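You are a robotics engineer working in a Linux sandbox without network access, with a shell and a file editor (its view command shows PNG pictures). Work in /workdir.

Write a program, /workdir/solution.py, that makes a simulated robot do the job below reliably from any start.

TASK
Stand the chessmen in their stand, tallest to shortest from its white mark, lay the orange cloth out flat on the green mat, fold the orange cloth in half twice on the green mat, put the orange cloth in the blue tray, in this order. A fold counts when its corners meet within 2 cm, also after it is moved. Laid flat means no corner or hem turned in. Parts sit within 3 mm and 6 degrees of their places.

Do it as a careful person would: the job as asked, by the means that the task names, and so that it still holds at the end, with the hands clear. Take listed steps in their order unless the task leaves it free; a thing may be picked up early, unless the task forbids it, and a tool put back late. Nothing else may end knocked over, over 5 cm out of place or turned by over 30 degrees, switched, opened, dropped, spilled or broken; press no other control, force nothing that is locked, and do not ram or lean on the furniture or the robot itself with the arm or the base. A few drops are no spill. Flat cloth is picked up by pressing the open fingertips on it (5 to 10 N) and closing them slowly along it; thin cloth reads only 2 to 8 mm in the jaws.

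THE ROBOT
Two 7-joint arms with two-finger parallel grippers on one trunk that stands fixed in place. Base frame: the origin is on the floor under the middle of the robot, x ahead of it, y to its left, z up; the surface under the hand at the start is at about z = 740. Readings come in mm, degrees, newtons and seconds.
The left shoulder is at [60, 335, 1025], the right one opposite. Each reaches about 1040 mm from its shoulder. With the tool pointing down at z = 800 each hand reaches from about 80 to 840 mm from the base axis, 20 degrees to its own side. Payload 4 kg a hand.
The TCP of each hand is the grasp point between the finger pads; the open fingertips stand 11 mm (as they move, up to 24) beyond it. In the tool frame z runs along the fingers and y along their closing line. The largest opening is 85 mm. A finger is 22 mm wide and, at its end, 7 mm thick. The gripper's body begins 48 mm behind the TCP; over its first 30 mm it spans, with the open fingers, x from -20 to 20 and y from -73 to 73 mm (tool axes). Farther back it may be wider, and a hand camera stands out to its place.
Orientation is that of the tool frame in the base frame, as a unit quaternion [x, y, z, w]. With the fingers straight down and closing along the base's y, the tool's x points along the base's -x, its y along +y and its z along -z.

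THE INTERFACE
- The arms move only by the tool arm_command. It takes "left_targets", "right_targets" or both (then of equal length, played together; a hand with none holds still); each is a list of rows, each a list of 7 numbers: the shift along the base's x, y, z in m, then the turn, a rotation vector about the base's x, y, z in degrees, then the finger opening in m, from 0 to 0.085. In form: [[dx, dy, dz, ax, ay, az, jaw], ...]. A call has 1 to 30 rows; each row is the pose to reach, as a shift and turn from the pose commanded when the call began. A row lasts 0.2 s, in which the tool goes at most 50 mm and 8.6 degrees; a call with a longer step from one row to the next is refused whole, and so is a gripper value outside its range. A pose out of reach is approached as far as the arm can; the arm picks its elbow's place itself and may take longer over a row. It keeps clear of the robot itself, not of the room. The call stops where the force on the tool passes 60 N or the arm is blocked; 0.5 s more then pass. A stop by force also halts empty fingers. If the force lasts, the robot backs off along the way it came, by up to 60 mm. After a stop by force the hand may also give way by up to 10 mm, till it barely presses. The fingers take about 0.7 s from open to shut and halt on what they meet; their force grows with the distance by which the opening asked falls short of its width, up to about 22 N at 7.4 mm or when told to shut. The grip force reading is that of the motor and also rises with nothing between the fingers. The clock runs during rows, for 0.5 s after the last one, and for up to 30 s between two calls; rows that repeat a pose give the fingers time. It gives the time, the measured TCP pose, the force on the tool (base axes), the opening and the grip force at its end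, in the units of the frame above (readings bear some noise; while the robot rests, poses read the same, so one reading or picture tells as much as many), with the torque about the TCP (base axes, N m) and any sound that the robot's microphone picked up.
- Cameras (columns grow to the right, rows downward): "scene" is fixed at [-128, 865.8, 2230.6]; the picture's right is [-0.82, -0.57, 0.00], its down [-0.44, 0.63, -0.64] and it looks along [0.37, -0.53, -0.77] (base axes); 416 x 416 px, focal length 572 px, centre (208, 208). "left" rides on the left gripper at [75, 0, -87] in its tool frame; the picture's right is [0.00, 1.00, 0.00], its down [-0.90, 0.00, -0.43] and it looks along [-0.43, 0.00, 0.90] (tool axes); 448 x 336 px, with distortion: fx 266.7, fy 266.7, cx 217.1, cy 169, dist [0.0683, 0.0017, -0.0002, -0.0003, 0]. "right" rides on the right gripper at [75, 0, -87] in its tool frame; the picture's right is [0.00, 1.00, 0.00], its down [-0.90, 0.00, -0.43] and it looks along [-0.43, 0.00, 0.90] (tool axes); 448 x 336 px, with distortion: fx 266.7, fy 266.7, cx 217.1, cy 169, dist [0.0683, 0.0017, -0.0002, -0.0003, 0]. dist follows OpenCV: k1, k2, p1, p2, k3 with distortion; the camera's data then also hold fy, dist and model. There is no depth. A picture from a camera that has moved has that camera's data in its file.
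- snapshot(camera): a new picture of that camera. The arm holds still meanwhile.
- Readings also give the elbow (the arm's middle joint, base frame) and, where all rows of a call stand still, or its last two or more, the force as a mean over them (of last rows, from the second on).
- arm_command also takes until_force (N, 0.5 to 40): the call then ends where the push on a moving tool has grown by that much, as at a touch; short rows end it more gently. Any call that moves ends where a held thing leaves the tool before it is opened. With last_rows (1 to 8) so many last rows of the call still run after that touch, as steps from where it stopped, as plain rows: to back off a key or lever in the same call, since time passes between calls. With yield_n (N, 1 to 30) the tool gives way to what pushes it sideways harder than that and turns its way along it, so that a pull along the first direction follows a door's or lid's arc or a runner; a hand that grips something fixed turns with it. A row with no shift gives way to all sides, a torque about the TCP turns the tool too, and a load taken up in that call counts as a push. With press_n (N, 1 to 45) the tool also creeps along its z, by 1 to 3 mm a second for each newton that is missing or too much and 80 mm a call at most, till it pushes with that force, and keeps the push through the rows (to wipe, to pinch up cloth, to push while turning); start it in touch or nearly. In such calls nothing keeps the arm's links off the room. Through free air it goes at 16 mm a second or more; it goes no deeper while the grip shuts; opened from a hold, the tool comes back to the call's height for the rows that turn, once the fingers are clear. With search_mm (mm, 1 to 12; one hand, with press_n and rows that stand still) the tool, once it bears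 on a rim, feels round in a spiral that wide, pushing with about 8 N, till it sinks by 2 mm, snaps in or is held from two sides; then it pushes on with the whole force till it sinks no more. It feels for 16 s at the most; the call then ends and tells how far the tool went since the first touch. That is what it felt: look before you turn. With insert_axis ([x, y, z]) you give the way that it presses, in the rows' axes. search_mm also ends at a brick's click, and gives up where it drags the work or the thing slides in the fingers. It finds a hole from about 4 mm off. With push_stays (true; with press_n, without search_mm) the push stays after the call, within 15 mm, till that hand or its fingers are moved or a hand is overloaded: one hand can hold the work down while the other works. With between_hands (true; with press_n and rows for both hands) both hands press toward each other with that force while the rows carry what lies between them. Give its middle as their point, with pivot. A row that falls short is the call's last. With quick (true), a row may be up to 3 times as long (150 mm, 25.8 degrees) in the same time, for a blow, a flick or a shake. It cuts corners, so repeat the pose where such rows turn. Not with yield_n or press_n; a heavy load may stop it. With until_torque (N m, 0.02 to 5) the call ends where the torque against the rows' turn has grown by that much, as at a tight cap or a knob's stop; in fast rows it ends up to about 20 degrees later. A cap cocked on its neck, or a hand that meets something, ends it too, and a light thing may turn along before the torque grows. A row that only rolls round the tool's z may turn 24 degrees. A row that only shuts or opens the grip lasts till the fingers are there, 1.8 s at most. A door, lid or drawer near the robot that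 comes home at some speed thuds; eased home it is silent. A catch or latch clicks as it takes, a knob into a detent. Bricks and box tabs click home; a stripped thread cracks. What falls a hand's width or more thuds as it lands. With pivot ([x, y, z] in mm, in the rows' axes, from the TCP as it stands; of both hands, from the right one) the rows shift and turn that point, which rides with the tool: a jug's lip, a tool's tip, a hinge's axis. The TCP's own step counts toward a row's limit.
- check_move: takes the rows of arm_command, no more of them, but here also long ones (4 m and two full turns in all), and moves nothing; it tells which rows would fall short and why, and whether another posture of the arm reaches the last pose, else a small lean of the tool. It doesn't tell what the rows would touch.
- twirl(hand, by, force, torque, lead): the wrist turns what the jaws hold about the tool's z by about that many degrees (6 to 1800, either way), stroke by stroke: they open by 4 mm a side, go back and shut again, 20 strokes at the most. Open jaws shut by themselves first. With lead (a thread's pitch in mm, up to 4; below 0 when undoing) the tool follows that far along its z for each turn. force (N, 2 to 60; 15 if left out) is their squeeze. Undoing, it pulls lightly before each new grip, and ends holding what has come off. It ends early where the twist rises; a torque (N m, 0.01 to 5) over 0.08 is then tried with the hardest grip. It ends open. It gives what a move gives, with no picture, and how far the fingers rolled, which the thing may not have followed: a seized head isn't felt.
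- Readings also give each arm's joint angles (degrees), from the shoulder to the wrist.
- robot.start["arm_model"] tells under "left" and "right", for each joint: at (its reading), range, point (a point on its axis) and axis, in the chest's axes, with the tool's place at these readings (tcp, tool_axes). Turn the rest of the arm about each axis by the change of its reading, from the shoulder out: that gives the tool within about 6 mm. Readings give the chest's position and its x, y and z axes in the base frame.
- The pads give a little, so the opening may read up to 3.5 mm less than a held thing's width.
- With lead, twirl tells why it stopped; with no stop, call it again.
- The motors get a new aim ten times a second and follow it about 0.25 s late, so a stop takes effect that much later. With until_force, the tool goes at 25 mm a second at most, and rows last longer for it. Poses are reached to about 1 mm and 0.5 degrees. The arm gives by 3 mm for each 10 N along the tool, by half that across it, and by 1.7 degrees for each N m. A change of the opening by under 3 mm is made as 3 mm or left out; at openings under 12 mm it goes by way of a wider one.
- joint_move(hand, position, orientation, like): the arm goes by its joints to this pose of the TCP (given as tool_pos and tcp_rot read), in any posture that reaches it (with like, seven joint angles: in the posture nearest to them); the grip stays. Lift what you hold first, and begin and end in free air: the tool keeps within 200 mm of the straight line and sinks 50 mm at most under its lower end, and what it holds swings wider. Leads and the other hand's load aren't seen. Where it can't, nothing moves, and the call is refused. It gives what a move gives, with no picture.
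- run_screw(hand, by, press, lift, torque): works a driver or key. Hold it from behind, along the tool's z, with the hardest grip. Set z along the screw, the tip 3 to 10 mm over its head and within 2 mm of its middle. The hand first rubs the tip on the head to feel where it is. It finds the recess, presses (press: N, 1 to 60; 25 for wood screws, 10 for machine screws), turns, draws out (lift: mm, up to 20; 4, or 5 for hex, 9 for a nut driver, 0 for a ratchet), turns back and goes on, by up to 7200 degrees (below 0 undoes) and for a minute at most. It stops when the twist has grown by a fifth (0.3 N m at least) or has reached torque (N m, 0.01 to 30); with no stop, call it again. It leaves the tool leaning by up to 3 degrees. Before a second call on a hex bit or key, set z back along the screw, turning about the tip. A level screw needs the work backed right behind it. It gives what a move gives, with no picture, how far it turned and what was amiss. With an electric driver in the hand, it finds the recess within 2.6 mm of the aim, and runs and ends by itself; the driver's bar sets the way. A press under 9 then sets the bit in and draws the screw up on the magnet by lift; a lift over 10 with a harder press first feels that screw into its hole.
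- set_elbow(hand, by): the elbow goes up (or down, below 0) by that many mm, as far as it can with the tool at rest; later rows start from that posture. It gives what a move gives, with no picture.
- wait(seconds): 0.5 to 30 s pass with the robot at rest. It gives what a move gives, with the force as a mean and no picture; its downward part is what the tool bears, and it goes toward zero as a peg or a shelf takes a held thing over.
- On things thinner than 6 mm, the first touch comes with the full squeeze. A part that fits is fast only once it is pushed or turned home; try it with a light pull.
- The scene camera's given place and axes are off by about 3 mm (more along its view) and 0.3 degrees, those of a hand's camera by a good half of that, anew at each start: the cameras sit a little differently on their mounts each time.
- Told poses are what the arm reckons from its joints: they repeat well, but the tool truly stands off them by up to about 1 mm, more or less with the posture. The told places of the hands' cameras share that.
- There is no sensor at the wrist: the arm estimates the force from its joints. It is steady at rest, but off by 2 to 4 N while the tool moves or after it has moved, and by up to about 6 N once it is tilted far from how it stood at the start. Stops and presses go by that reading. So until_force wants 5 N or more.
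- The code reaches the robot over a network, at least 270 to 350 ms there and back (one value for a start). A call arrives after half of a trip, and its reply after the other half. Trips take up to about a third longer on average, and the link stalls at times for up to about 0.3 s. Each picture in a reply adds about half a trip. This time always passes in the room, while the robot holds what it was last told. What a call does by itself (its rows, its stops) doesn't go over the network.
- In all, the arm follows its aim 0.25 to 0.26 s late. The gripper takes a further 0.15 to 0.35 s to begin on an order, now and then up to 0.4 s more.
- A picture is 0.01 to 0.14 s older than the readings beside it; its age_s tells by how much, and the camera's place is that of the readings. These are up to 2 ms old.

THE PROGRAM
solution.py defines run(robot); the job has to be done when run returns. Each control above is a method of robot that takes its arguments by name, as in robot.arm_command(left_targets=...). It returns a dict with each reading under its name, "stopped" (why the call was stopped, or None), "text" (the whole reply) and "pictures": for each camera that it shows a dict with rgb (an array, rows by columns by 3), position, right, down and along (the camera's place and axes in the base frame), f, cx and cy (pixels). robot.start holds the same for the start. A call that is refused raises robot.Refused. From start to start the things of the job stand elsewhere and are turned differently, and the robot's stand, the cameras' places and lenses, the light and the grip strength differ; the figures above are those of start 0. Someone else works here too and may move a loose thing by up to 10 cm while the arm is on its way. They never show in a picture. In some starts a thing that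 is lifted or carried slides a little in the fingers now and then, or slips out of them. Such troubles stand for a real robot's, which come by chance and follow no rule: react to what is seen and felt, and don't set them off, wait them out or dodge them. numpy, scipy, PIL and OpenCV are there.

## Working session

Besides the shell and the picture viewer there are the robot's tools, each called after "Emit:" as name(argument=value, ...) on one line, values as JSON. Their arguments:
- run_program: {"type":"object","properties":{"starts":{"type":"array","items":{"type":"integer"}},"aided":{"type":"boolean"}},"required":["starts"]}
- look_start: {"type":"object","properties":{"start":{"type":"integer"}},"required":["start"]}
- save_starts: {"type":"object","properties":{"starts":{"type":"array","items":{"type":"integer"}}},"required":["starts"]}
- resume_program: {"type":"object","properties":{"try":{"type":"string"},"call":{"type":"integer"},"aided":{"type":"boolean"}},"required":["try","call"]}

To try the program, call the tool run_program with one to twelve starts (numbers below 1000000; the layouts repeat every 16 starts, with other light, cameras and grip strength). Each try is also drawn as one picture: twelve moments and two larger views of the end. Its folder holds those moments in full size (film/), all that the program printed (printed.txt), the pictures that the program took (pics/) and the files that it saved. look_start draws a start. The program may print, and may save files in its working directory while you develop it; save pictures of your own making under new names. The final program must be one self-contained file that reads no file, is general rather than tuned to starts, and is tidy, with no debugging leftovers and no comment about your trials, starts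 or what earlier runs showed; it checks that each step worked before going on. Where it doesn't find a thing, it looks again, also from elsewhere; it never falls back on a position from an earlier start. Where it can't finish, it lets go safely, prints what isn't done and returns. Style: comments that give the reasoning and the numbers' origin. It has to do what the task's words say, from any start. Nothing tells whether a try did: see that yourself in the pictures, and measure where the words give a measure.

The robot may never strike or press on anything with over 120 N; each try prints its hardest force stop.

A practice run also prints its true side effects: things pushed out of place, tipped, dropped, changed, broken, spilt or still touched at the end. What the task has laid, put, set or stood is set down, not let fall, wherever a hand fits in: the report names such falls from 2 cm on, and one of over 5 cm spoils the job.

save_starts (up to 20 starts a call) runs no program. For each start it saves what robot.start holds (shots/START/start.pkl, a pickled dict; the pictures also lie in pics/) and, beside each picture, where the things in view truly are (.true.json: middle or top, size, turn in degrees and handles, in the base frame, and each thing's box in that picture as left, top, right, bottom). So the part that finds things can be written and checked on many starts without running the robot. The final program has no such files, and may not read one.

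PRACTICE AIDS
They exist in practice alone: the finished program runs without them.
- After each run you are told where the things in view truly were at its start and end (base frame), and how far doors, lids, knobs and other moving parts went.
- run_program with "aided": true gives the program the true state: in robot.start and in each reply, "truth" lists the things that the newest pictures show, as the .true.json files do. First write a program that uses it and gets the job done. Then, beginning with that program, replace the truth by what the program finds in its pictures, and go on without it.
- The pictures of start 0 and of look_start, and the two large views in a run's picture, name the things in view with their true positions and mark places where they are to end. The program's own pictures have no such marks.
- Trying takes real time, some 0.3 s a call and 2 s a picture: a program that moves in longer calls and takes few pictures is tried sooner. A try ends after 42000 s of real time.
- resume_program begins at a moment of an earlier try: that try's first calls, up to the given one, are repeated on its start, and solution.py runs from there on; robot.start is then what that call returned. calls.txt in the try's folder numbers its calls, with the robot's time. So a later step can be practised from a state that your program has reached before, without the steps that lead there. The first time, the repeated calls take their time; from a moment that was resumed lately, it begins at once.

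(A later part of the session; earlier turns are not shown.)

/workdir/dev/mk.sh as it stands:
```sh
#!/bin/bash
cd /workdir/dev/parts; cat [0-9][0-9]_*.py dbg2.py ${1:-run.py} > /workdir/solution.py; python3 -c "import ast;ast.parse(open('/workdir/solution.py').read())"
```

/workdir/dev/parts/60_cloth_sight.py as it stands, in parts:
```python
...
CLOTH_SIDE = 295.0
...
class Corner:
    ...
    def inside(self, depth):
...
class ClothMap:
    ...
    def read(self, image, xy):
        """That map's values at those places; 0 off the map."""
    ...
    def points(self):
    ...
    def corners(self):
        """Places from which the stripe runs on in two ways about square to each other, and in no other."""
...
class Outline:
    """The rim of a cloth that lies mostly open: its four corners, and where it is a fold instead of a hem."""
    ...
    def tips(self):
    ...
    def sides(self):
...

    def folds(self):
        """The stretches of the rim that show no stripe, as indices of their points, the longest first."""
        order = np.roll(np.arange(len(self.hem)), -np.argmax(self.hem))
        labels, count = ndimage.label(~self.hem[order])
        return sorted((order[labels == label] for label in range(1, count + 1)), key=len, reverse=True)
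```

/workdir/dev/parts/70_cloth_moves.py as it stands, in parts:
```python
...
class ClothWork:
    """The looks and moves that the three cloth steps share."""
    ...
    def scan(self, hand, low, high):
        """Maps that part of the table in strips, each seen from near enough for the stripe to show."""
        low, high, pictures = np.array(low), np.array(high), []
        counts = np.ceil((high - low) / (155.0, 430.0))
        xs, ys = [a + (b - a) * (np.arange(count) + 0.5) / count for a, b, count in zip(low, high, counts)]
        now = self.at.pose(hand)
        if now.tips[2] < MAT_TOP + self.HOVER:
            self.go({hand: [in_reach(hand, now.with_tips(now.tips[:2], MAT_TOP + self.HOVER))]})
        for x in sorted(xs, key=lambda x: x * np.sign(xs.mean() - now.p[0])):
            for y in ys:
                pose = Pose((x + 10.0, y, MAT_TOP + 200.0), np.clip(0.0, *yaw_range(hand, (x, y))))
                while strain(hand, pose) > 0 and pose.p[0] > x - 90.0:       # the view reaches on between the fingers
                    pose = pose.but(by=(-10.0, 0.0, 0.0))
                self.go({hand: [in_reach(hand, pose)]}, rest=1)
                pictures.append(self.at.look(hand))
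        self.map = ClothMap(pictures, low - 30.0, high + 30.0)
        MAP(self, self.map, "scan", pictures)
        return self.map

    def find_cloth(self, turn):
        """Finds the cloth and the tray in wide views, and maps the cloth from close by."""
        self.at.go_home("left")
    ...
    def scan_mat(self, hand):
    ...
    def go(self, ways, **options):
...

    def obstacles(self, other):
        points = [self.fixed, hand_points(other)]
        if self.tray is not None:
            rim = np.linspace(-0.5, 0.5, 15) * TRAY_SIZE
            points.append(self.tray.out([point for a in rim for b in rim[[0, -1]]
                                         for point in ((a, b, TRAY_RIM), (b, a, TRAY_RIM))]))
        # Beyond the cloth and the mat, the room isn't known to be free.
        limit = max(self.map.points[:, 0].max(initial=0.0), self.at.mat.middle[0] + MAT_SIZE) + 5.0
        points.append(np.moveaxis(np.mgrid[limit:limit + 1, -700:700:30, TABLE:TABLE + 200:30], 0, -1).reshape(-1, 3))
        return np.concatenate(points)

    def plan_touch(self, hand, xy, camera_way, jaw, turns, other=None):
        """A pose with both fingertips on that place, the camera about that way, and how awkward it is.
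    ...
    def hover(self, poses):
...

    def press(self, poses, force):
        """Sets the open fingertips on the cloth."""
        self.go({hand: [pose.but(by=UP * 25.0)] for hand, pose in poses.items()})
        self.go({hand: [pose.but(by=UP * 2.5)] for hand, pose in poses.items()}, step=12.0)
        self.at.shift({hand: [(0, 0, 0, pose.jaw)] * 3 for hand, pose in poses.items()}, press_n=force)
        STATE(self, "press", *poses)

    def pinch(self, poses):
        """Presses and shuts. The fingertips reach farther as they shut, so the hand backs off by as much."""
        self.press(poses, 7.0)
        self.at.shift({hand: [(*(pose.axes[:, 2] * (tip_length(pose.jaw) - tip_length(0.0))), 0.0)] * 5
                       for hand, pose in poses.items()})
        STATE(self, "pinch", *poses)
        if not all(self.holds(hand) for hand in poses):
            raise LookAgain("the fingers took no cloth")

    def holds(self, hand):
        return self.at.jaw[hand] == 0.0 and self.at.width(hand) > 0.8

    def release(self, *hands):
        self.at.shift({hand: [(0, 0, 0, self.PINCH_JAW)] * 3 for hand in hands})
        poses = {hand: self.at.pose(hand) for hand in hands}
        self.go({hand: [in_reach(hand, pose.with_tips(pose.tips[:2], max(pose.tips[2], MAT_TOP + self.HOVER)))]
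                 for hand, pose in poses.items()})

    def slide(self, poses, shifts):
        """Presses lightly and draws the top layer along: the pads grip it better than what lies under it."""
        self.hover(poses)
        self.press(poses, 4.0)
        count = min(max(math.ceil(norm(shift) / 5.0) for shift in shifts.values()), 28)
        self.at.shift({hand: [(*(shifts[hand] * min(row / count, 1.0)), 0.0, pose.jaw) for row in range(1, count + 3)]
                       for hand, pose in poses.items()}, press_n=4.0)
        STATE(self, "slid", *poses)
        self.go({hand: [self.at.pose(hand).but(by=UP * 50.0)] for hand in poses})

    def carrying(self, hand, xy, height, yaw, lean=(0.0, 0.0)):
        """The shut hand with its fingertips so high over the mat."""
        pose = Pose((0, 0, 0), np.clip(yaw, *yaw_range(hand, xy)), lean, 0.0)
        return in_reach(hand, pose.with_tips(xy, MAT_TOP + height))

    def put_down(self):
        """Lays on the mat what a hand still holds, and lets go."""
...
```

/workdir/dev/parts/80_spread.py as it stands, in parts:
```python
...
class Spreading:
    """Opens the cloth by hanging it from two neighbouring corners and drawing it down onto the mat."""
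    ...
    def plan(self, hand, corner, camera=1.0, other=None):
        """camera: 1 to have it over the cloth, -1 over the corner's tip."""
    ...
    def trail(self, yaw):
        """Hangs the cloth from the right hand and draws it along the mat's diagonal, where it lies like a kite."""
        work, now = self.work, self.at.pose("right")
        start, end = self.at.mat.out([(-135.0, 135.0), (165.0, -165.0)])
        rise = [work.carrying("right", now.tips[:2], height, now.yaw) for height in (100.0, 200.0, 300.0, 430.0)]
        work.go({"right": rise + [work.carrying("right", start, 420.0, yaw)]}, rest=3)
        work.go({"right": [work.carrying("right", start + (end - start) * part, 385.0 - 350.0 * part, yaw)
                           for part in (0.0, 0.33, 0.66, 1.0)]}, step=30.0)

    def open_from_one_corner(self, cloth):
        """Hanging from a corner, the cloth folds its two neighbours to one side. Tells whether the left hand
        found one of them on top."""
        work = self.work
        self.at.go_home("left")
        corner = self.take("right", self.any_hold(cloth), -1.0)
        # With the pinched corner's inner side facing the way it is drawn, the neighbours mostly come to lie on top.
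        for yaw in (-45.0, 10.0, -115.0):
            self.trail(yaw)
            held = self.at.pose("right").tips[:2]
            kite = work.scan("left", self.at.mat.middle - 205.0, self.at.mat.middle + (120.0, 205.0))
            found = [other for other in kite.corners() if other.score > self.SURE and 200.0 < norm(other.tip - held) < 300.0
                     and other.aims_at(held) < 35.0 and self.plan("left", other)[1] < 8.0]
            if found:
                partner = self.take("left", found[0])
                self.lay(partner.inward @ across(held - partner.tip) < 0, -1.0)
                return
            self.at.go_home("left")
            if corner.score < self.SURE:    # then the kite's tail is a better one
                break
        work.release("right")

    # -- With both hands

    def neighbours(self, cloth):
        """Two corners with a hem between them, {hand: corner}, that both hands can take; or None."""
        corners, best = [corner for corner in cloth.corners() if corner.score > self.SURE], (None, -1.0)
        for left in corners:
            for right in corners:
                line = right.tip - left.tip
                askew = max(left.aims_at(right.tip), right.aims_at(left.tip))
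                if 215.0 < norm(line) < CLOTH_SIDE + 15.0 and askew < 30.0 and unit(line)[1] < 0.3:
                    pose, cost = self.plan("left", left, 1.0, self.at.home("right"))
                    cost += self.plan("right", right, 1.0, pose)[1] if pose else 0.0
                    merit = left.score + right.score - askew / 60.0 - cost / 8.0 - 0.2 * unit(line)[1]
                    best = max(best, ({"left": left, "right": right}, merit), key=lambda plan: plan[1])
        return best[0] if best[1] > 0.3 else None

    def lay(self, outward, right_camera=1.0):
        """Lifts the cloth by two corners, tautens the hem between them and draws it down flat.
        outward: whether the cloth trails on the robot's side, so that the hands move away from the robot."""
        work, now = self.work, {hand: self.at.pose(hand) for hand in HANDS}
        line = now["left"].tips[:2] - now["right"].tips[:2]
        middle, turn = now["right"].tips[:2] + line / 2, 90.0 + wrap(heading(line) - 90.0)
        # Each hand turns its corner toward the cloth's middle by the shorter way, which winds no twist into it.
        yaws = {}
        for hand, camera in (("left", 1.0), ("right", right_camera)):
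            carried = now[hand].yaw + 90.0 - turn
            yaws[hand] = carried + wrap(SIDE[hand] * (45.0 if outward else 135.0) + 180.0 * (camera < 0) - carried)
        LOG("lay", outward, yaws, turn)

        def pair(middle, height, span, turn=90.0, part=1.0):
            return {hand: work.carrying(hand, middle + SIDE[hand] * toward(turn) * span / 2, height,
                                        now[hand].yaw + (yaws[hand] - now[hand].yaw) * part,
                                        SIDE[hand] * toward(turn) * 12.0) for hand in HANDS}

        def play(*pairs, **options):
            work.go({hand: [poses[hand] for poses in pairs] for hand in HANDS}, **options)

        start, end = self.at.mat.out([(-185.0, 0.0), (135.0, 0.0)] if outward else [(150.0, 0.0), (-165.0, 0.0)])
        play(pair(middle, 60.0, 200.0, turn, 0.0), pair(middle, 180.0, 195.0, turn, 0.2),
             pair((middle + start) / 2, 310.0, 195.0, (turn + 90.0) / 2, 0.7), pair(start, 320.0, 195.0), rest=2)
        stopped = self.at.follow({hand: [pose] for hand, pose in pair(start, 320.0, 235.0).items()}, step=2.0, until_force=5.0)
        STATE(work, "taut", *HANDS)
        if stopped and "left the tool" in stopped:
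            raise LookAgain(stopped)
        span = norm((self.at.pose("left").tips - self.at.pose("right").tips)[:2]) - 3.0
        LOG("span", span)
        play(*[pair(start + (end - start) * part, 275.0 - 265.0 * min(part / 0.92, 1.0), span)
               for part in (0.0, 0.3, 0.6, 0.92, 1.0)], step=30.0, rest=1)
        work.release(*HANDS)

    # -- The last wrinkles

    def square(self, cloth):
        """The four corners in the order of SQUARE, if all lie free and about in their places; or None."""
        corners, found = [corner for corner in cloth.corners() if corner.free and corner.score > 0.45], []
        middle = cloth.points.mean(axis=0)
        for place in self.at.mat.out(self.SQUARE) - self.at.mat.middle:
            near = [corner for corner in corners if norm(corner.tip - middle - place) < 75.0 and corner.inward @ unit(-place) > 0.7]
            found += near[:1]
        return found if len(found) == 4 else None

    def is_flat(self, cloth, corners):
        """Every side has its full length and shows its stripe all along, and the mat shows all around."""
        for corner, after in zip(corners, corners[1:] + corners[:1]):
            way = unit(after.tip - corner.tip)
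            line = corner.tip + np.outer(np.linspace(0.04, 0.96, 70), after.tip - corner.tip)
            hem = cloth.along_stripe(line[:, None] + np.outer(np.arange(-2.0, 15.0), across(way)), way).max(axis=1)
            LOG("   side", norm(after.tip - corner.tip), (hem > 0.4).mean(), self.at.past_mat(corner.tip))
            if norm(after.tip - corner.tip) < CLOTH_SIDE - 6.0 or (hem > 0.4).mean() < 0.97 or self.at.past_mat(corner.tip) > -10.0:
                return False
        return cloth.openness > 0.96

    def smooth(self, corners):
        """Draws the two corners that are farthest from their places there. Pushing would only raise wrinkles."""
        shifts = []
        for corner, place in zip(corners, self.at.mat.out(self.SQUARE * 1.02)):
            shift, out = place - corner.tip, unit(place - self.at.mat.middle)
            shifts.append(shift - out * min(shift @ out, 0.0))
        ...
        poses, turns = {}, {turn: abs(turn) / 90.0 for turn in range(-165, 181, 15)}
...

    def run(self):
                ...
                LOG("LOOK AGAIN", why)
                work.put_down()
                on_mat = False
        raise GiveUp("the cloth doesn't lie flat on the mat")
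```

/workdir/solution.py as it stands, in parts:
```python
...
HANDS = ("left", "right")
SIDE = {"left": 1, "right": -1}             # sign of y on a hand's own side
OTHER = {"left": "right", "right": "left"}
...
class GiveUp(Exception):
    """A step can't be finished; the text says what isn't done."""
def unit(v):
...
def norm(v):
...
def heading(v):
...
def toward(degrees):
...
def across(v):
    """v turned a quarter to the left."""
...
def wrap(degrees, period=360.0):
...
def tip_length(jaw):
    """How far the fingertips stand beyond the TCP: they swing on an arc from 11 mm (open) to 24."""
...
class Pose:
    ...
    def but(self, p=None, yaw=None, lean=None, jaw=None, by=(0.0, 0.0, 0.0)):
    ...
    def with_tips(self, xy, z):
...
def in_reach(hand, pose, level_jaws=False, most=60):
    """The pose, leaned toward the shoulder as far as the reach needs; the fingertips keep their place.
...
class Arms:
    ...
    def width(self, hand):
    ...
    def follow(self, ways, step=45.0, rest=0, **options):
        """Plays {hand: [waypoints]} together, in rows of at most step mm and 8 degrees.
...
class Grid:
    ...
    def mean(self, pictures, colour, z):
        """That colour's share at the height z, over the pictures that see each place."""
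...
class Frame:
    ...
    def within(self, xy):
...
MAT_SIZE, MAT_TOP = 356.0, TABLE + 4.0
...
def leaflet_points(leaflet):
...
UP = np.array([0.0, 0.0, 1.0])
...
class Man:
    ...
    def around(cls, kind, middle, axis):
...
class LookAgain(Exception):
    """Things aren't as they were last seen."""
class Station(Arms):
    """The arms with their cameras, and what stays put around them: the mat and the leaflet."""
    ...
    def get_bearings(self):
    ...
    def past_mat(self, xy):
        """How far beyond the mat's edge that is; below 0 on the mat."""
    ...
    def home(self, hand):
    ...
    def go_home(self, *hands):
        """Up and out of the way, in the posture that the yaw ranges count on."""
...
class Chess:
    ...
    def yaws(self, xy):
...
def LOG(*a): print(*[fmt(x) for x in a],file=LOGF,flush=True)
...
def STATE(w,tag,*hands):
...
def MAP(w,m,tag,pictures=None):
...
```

View /workdir/dev/v.png

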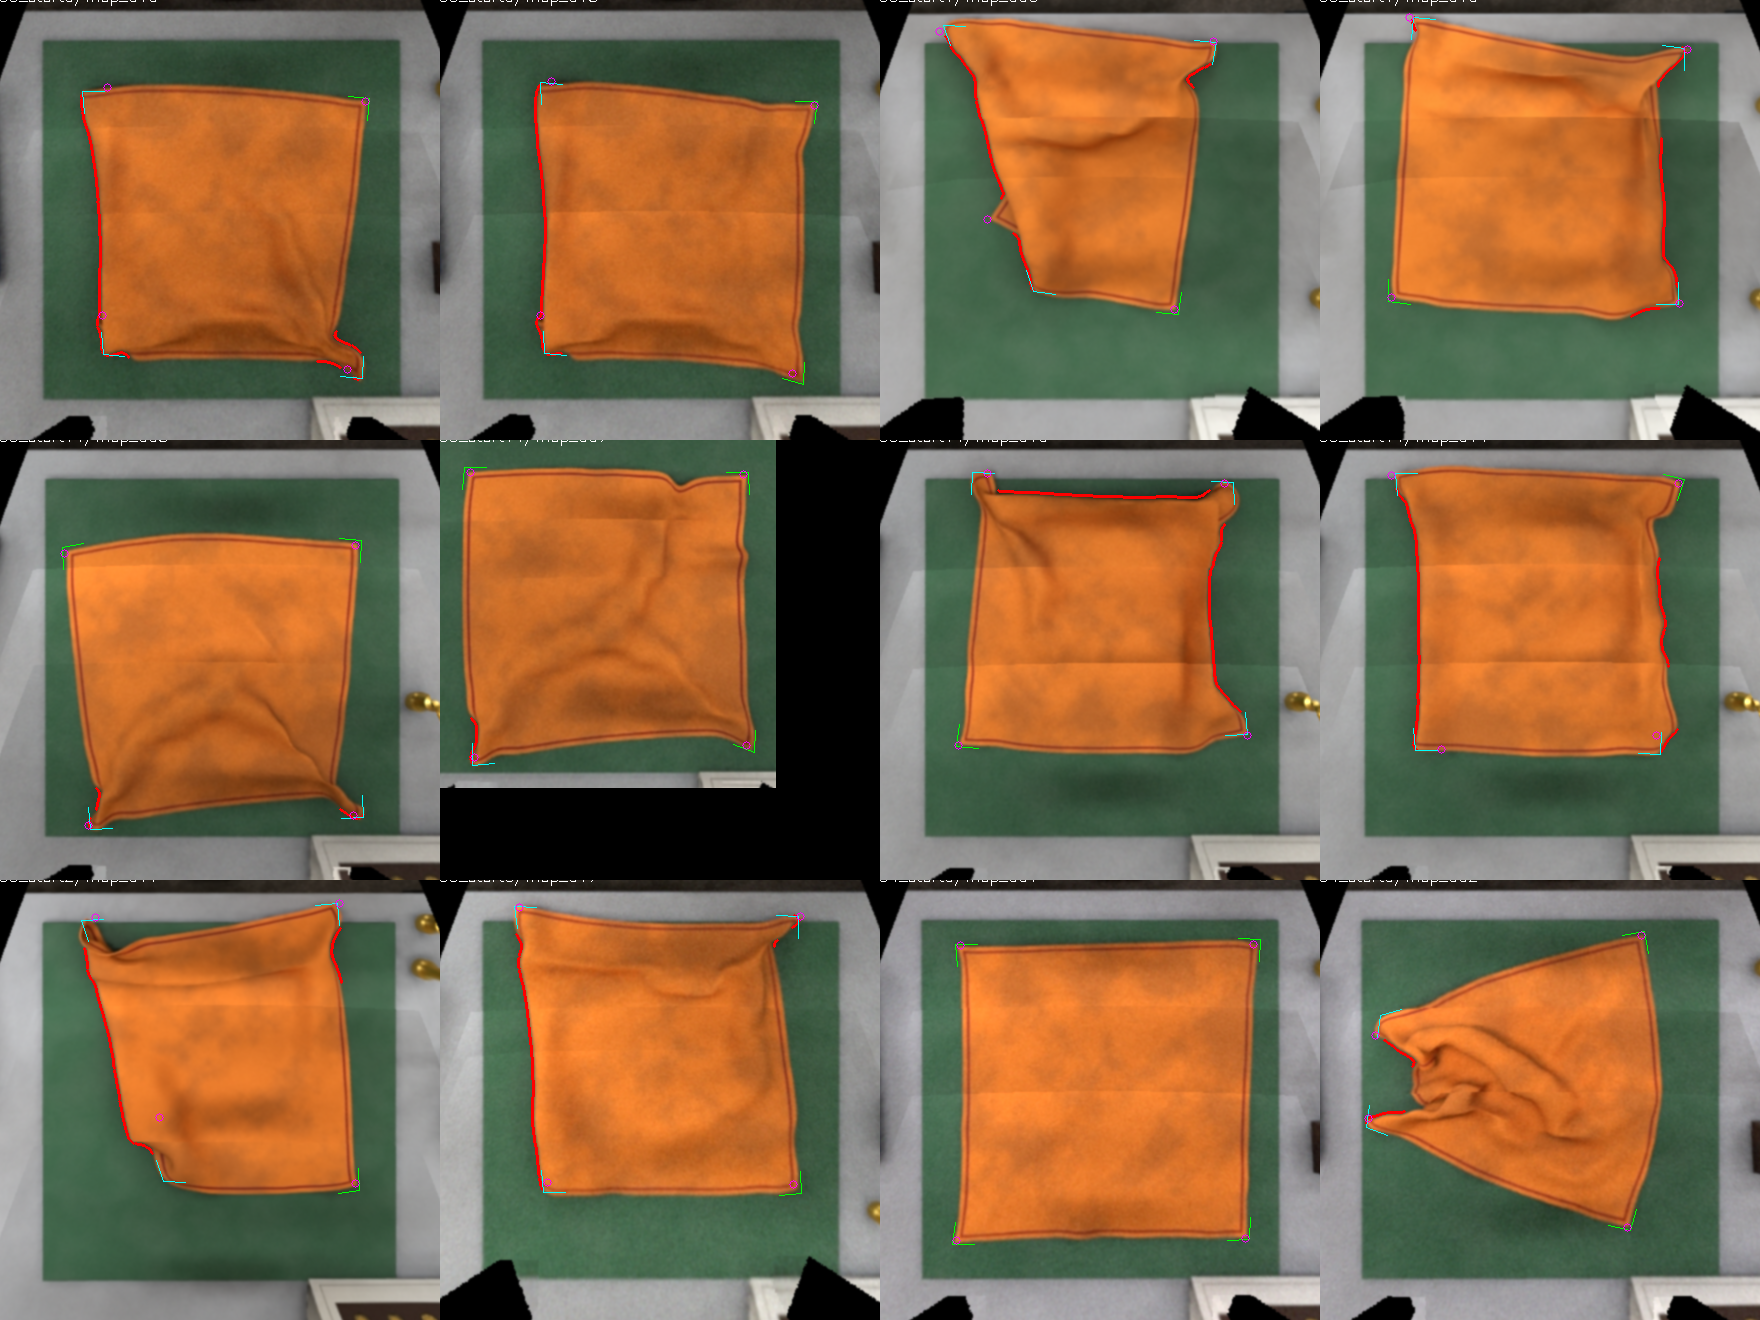

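```bash
cd /workdir; python3 - <<'E'
f='/workdir/dev/parts/70_cloth_moves.py'; s=open(f).read()
s=s.replace('''        MAP(self, self.map, "scan", pictures)
        return self.map
''','''        MAP(self, self.map, "scan", pictures)
        if self.map.openness < 0.05:
            raise LookAgain("the cloth isn't there")
        return self.map
''')
s=s.replace('''    def obstacles(self, other):''','''    def carry(self, ways, **options):
        """Moves hands that hold the cloth. So light a thing can leave the fingers without a stop."""
        self.go(ways, **options)
        if not all(self.holds(hand) for hand in ways):
            raise LookAgain("the cloth isn't in the fingers")

    def obstacles(self, other):''')
a=s.index('    def press(self'); b=s.index('    def carrying(')
s=s[:a]+'''    def press(self, poses, force):
        """Sets the fingertips on the cloth."""
        self.go({hand: [pose.but(by=UP * 2.5)] for hand, pose in poses.items()}, step=18.0)
        self.at.shift({hand: [(0, 0, 0, pose.jaw)] * 3 for hand, pose in poses.items()}, press_n=force)
        STATE(self, "press", *poses)

    def pinch(self, poses):
        """Shuts the pressed fingers, which gathers a ridge, and lifts that a little."""
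        self.press(poses, 7.0)
        self.at.shift({hand: [(0, 0, 0, 0.0)] * 4 for hand in poses}, press_n=7.0)
        STATE(self, "pinch", *poses)
        # The mat has held the fingers back: they shut the rest of the way once they are just off it.
        self.at.shift({hand: [(0, 0, 3.0, 0.0)] * 3 + [(0, 0, z, 0.0) for z in (8.0, 16.0, 28.0)] for hand in poses})
        STATE(self, "lifted", *poses)
        if not all(self.holds(hand) for hand in poses):
            raise LookAgain("the fingers took no cloth")

    def holds(self, hand):
        return self.at.jaw[hand] == 0.0 and self.at.width(hand) > 0.8

    def rise(self, *hands):
        poses = {hand: self.at.pose(hand) for hand in hands}
        self.go({hand: [in_reach(hand, pose.with_tips(pose.tips[:2], max(pose.tips[2], MAT_TOP + self.HOVER)))]
                 for hand, pose in poses.items()})

    def part_fingers(self, jaw, *hands):
        """Opens the pressed fingers, which spreads a ridge again. They get shorter as they open, so the hand follows."""
        steps = [step for step in (30.0, jaw) if step <= jaw]
        self.at.shift({hand: [(0, 0, tip_length(step) - tip_length(0.0), step) for step in steps] for hand in hands})
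        STATE(self, "parted", *hands)

    def draw(self, shifts):
        """Draws the top layer along under a light push: the pads grip it better than what lies under it."""
        count = int(np.clip(math.ceil(max(norm(shift) for shift in shifts.values()) / 5.0), 1, 28))
        self.at.shift({hand: [(*(shift * min(row / count, 1.0)), 0.0, self.at.jaw[hand]) for row in range(1, count + 3)]
                       for hand, shift in shifts.items()}, press_n=4.0)
        STATE(self, "drawn", *shifts)

'''+s[b:]
open(f,'w').write(s)

f='/workdir/dev/parts/80_spread.py'; s=open(f).read()
s=s.replace('''        work.go({"right": rise +''','''        work.carry({"right": rise +''').replace('''        work.go({"right": [work.carrying("right", start + (end''','''        work.carry({"right": [work.carrying("right", start + (end''')
s=s.replace('''                self.lay(partner.inward @ across(held - partner.tip) < 0, -1.0)
''','''                outward = partner.inward @ across(held - partner.tip) < 0
                yaw = 45.0 if outward else 135.0
                self.lay(outward, {"left": yaw, "right": 180.0 - yaw}, 195.0, 250.0)
''').replace('''        work.release("right")
''','''        work.put_down()
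''')
s=s[:s.index('    # -- With both hands')]+'''    # -- With both hands

    def lay(self, outward, yaws, span, widest):
        """Lifts the cloth by two corners, tautens the hem between them and draws it down flat.
        outward: whether the cloth trails on the robot's side, so that the hands move away from the robot."""
        work, now = self.work, {hand: self.at.pose(hand) for hand in HANDS}
        line = now["left"].tips[:2] - now["right"].tips[:2]
        middle, turn = now["right"].tips[:2] + line / 2, 90.0 + wrap(heading(line) - 90.0)
        # Each hand turns to its yaw by the shorter way, which winds no twist into the cloth.
        turns = {hand: 90.0 - turn + wrap(yaws[hand] - now[hand].yaw - 90.0 + turn) for hand in HANDS}
        LOG("lay", outward, yaws, turn, turns)

        def pair(middle, height, span, turn=90.0, part=1.0, lean=10.0):
            return {hand: work.carrying(hand, middle + SIDE[hand] * toward(turn) * span / 2, height,
                                        now[hand].yaw + turns[hand] * part, SIDE[hand] * toward(turn) * lean)
                    for hand in HANDS}

        def play(*pairs, **options):
            work.carry({hand: [poses[hand] for poses in pairs] for hand in HANDS}, **options)

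        start, end = self.at.mat.out([(-190.0, 0.0), (100.0, 0.0)] if outward else [(160.0, 0.0), (-105.0, 0.0)])
        play(pair(middle, 70.0, span, turn, 0.0), pair(middle * 0.7 + start * 0.3, 190.0, span, turn, 0.2),
             pair(middle * 0.3 + start * 0.7, 300.0, span, (turn + 90.0) / 2, 0.7), pair(start, 305.0, span), rest=2)
        self.at.follow({hand: [pose] for hand, pose in pair(start, 305.0, widest).items()}, step=2.0, until_force=7.0)
        STATE(work, "taut", *HANDS)
        self.at.robot.snapshot(camera="scene")  # DEBUG
        span = norm((self.at.pose("left").tips - self.at.pose("right").tips)[:2]) - 4.0
        LOG("span", span)
        play(pair(start, 265.0, span), *[pair(start + (end - start) * part, height, span, lean=lean) for part, height, lean in
                                         ((0.25, 225.0, 10.0), (0.6, 120.0, 10.0), (0.9, 25.0, 3.0), (1.0, 8.0, 0.0))], step=30.0)
        poses = {hand: self.at.pose(hand) for hand in HANDS}
        work.press({hand: pose.with_tips(pose.tips[:2], MAT_TOP) for hand, pose in poses.items()}, 5.0)
        work.part_fingers(work.PINCH_JAW, *HANDS)
        work.draw({hand: unit(end - start) * 25.0 for hand in HANDS})
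        work.rise(*HANDS)

    def lay_again(self, outline):
        """Takes the better of the far and the near hem by its ends. The ridges run along it, so the sides hang plain."""
        work, plans = self.work, []
        for left, right, outward in ((0, 3, True), (1, 2, False)):
            left, right = outline.corners[left], outline.corners[right]
            along = unit(right.tip - left.tip)
            inward, poses, cost = across(along) * (-1.0 if outward else 1.0), {}, 0.0
            for hand, corner, way in (("left", left, along), ("right", right, -along)):
                poses[hand], awkward = work.plan_touch(hand, outline.foothold(corner.tip + inward * 32.0 + way * 17.0, 13.0), way,
                                                       work.PINCH_JAW, {0: 0.0, 180: 1.0}, poses.get("left") or self.at.home("right"))
                cost += awkward + (0.0 if corner.free else 4.0)
            beside = np.abs((outline.points - left.tip) @ inward) < 25.0
            cost += 10.0 * (1.0 - outline.hem[beside].mean()) + abs(norm(right.tip - left.tip) - CLOTH_SIDE) / 10.0 - outward
            plans.append((cost, outward, poses))
        cost, outward, poses = min(plans, key=lambda plan: plan[0])
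        LOG("lay_again", [plan[0] for plan in plans])
        if cost > 35.0:
            return False
        work.hover(poses)
        work.pinch(poses)
        span = norm((poses["left"].tips - poses["right"].tips)[:2])
        self.lay(outward, {hand: 90.0 + 180.0 * round((pose.yaw - 90.0) / 180.0) for hand, pose in poses.items()},
                 max(span - 12.0, 205.0), 268.0)
        return True

    # -- The last wrinkles

    def is_flat(self, outline):
        """Every side has its full length and shows its stripe all along, and the mat shows all around."""
        return (all(corner.free for corner in outline.corners) and not outline.folds() and outline.cloth.openness > 0.955
                and outline.sides.min() > CLOTH_SIDE - 7.0 and self.at.past_mat(outline.points).max() < -8.0)

    def slide(self, strokes):
        """strokes: (place, shift, the way of a ridge to spread there or None), the most needed first.
        Each hand does the first one on its side."""
        poses, chosen = {}, {}
        for place, shift, ridge in strokes:
            hand = "left" if self.at.mat.within(place)[1] > 0 else "right"
            if hand not in poses and all(norm(place - other) > 150.0 for other, _, _ in chosen.values()):
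                turns = {turn: 0.0 for turn in range(-165, 181, 15)}
                turns = {turn: abs(wrap(turn, 180.0)) / 10.0 for turn in turns} if ridge is not None else turns
                pose, cost = self.work.plan_touch(hand, place, toward(180.0) if ridge is None else ridge, 12.0,
                                                  dict(sorted(turns.items(), key=lambda turn: abs(turn[0]))),
                                                  poses.get(OTHER[hand]) or self.at.home(OTHER[hand]))
                if cost < 15.0:
                    poses[hand], chosen[hand] = pose, (place, shift, ridge)
        LOG("slide", chosen)
        if not poses:
            return
        self.at.go_home(*[hand for hand in HANDS if hand not in poses])
        self.work.hover(poses)
        self.work.press(poses, 4.0)
        ridged = [hand for hand, (_, _, ridge) in chosen.items() if ridge is not None]
        if ridged:
            self.work.part_fingers(36.0, *ridged)
        self.work.draw({hand: shift for hand, (_, shift, _) in chosen.items()})
        self.work.rise(*poses)

    def smooth(self, outline):
        """Draws corners out to their places on the mat. Pushing one in would only raise wrinkles."""
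        strokes = []
        for corner, place in zip(outline.corners, self.at.mat.out(self.SQUARE * 1.02)):
            shift, out = place - corner.tip, unit(place - self.at.mat.middle)
            need = shift @ out + 0.7 * abs(shift @ across(out)) + (0.0 if corner.free else 10.0)
            strokes.append((need, (outline.foothold(corner.inside(28.0), 12.0), shift, None if corner.free else corner.inward)))
        self.slide([stroke for need, stroke in sorted(strokes, key=lambda stroke: -stroke[0]) if need > -5.0])

    def unroll(self, outline, fold):
        """What is turned under clings to the mat: drawing the cloth away from it rolls it out."""
        inward, part = unit(outline.inward[fold].mean(axis=0)), outline.points[fold]
        full = CLOTH_SIDE * np.abs(self.at.mat.within(self.at.mat.middle + inward)).sum()
        hidden = float(np.clip(full - (outline.points @ inward).max() + (part @ inward).mean(), 12.0, 45.0))
        LOG("unroll", len(fold), inward, hidden)
        count = 1 if len(fold) < 130 else 2
        for place in part[((np.arange(count) + 0.5) / count * len(fold)).astype(int)]:
            self.slide([(place + inward * 30.0, inward * (2.0 * hidden + 15.0), None)])

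    def run(self):
        """Gives the flat cloth's outline."""
        work, on_mat, touches = self.work, False, 0
        for turn in range(40):
            try:
                if on_mat:
                    self.at.go_home("right")
                cloth = work.scan_mat("left") if on_mat else work.find_cloth(turn)
                on_mat, outline = True, Outline(cloth)
                folds = outline.folds()
                LOG("OUTLINE", cloth.openness, outline.sides, [len(fold) for fold in folds], [c.free for c in outline.corners])
                if self.is_flat(outline):
                    return outline
                longest = len(folds[0]) if folds else 0
                if cloth.openness > 0.75 and touches < 9 and (longest < 90 and cloth.openness > 0.82 or touches > 0 or self.TRY_TOUCH):
                    touches += 1
                    if longest > 90 and touches % 3 == 1 or longest > 12 and touches % 3 == 0:
                        self.unroll(outline, folds[0])
                    else:
                        self.smooth(outline)
                    continue
                touches = 0
                if cloth.openness < 0.55 or not self.lay_again(outline):
                    self.open_from_one_corner(cloth)
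            except LookAgain as why:
                LOG("LOOK AGAIN", why)
                work.put_down()
                on_mat = False
        raise GiveUp("the cloth doesn't lie flat on the mat")
'''
open(f,'w').write(s)

f='/workdir/dev/parts/60_cloth_sight.py'; s=open(f).read()
s=s.replace('''    def folds(self):''','''    def foothold(self, xy, margin):
        """The place nearest to xy that lies on the cloth, that far from its rim."""
        inner = self.cloth.grid.xy[ndimage.distance_transform_edt(self.cloth.cloth) > margin]
        return inner[np.argmin(np.linalg.norm(inner - xy, axis=1))]

    def folds(self):''')
open(f,'w').write(s)
E
cat > dev/parts/e2.py <<'E'
def run(robot):
    at=Station(robot)
    at.get_bearings()
    w=ClothWork(at,leaflet_points(at.leaflet))
    class Stop(Exception): pass
    old=w.scan
    def scan(*a):
        m=old(*a)
        if at.read['clock']>470: raise Stop
        return m
    w.scan=scan
    s=Spreading(w); s.TRY_TOUCH=at.mat.middle[0]>540
    try: s.run(); print('flat',at.read['clock'])
    except Stop: print('time')
E
bash dev/mk.sh e2.py; python3 -c "
import importlib.util,os
os.chdir('/tmp'); s=importlib.util.spec_from_file_location('s','/workdir/solution.py'); m=importlib.util.module_from_spec(s); s.loader.exec_module(m); print('ok')"
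cat > dev/undef.py <<'E'
import ast,builtins,sys
t=ast.parse(open('/workdir/solution.py').read())
names=set(dir(builtins)); attrs=set(); used=set()
for n in ast.walk(t):
    if isinstance(n,(ast.FunctionDef,ast.ClassDef)): names.add(n.name); attrs.add(n.name)
    elif isinstance(n,ast.Name) and isinstance(n.ctx,ast.Store): names.add(n.id); attrs.add(n.id)
    elif isinstance(n,ast.arg): names.add(n.arg)
    elif isinstance(n,ast.alias): names.add((n.asname or n.name).split('.')[0])
    elif isinstance(n,ast.ExceptHandler) and n.name: names.add(n.name)
    elif isinstance(n,ast.Attribute) and isinstance(n.ctx,ast.Store): attrs.add(n.attr)
for n in ast.walk(t):
    if isinstance(n,ast.Name) and isinstance(n.ctx,ast.Load):
        used.add(n.id)
        if n.id not in names: print('undefined',n.id,n.lineno)
    if isinstance(n,ast.Attribute):
        used.add(n.attr)
        if ast.unparse(n.value) in('self','self.at','self.work','work','outline','cloth','corner') and n.attr not in attrs and not hasattr([],n.attr): print('attr?',ast.unparse(n),n.lineno)
if len(sys.argv)>1:
    for n in ast.walk(t):
        if isinstance(n,(ast.FunctionDef,ast.ClassDef)) and n.name not in used and not n.name.startswith('__'): print('unused',n.name)
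        if isinstance(n,ast.Name) and isinstance(n.ctx,ast.Store) and n.id not in used and n.id!='_': print('unused',n.id,n.lineno)
E
python3 dev/undef.py u
```

```text
ok
unused yaw_for
unused Chess
```

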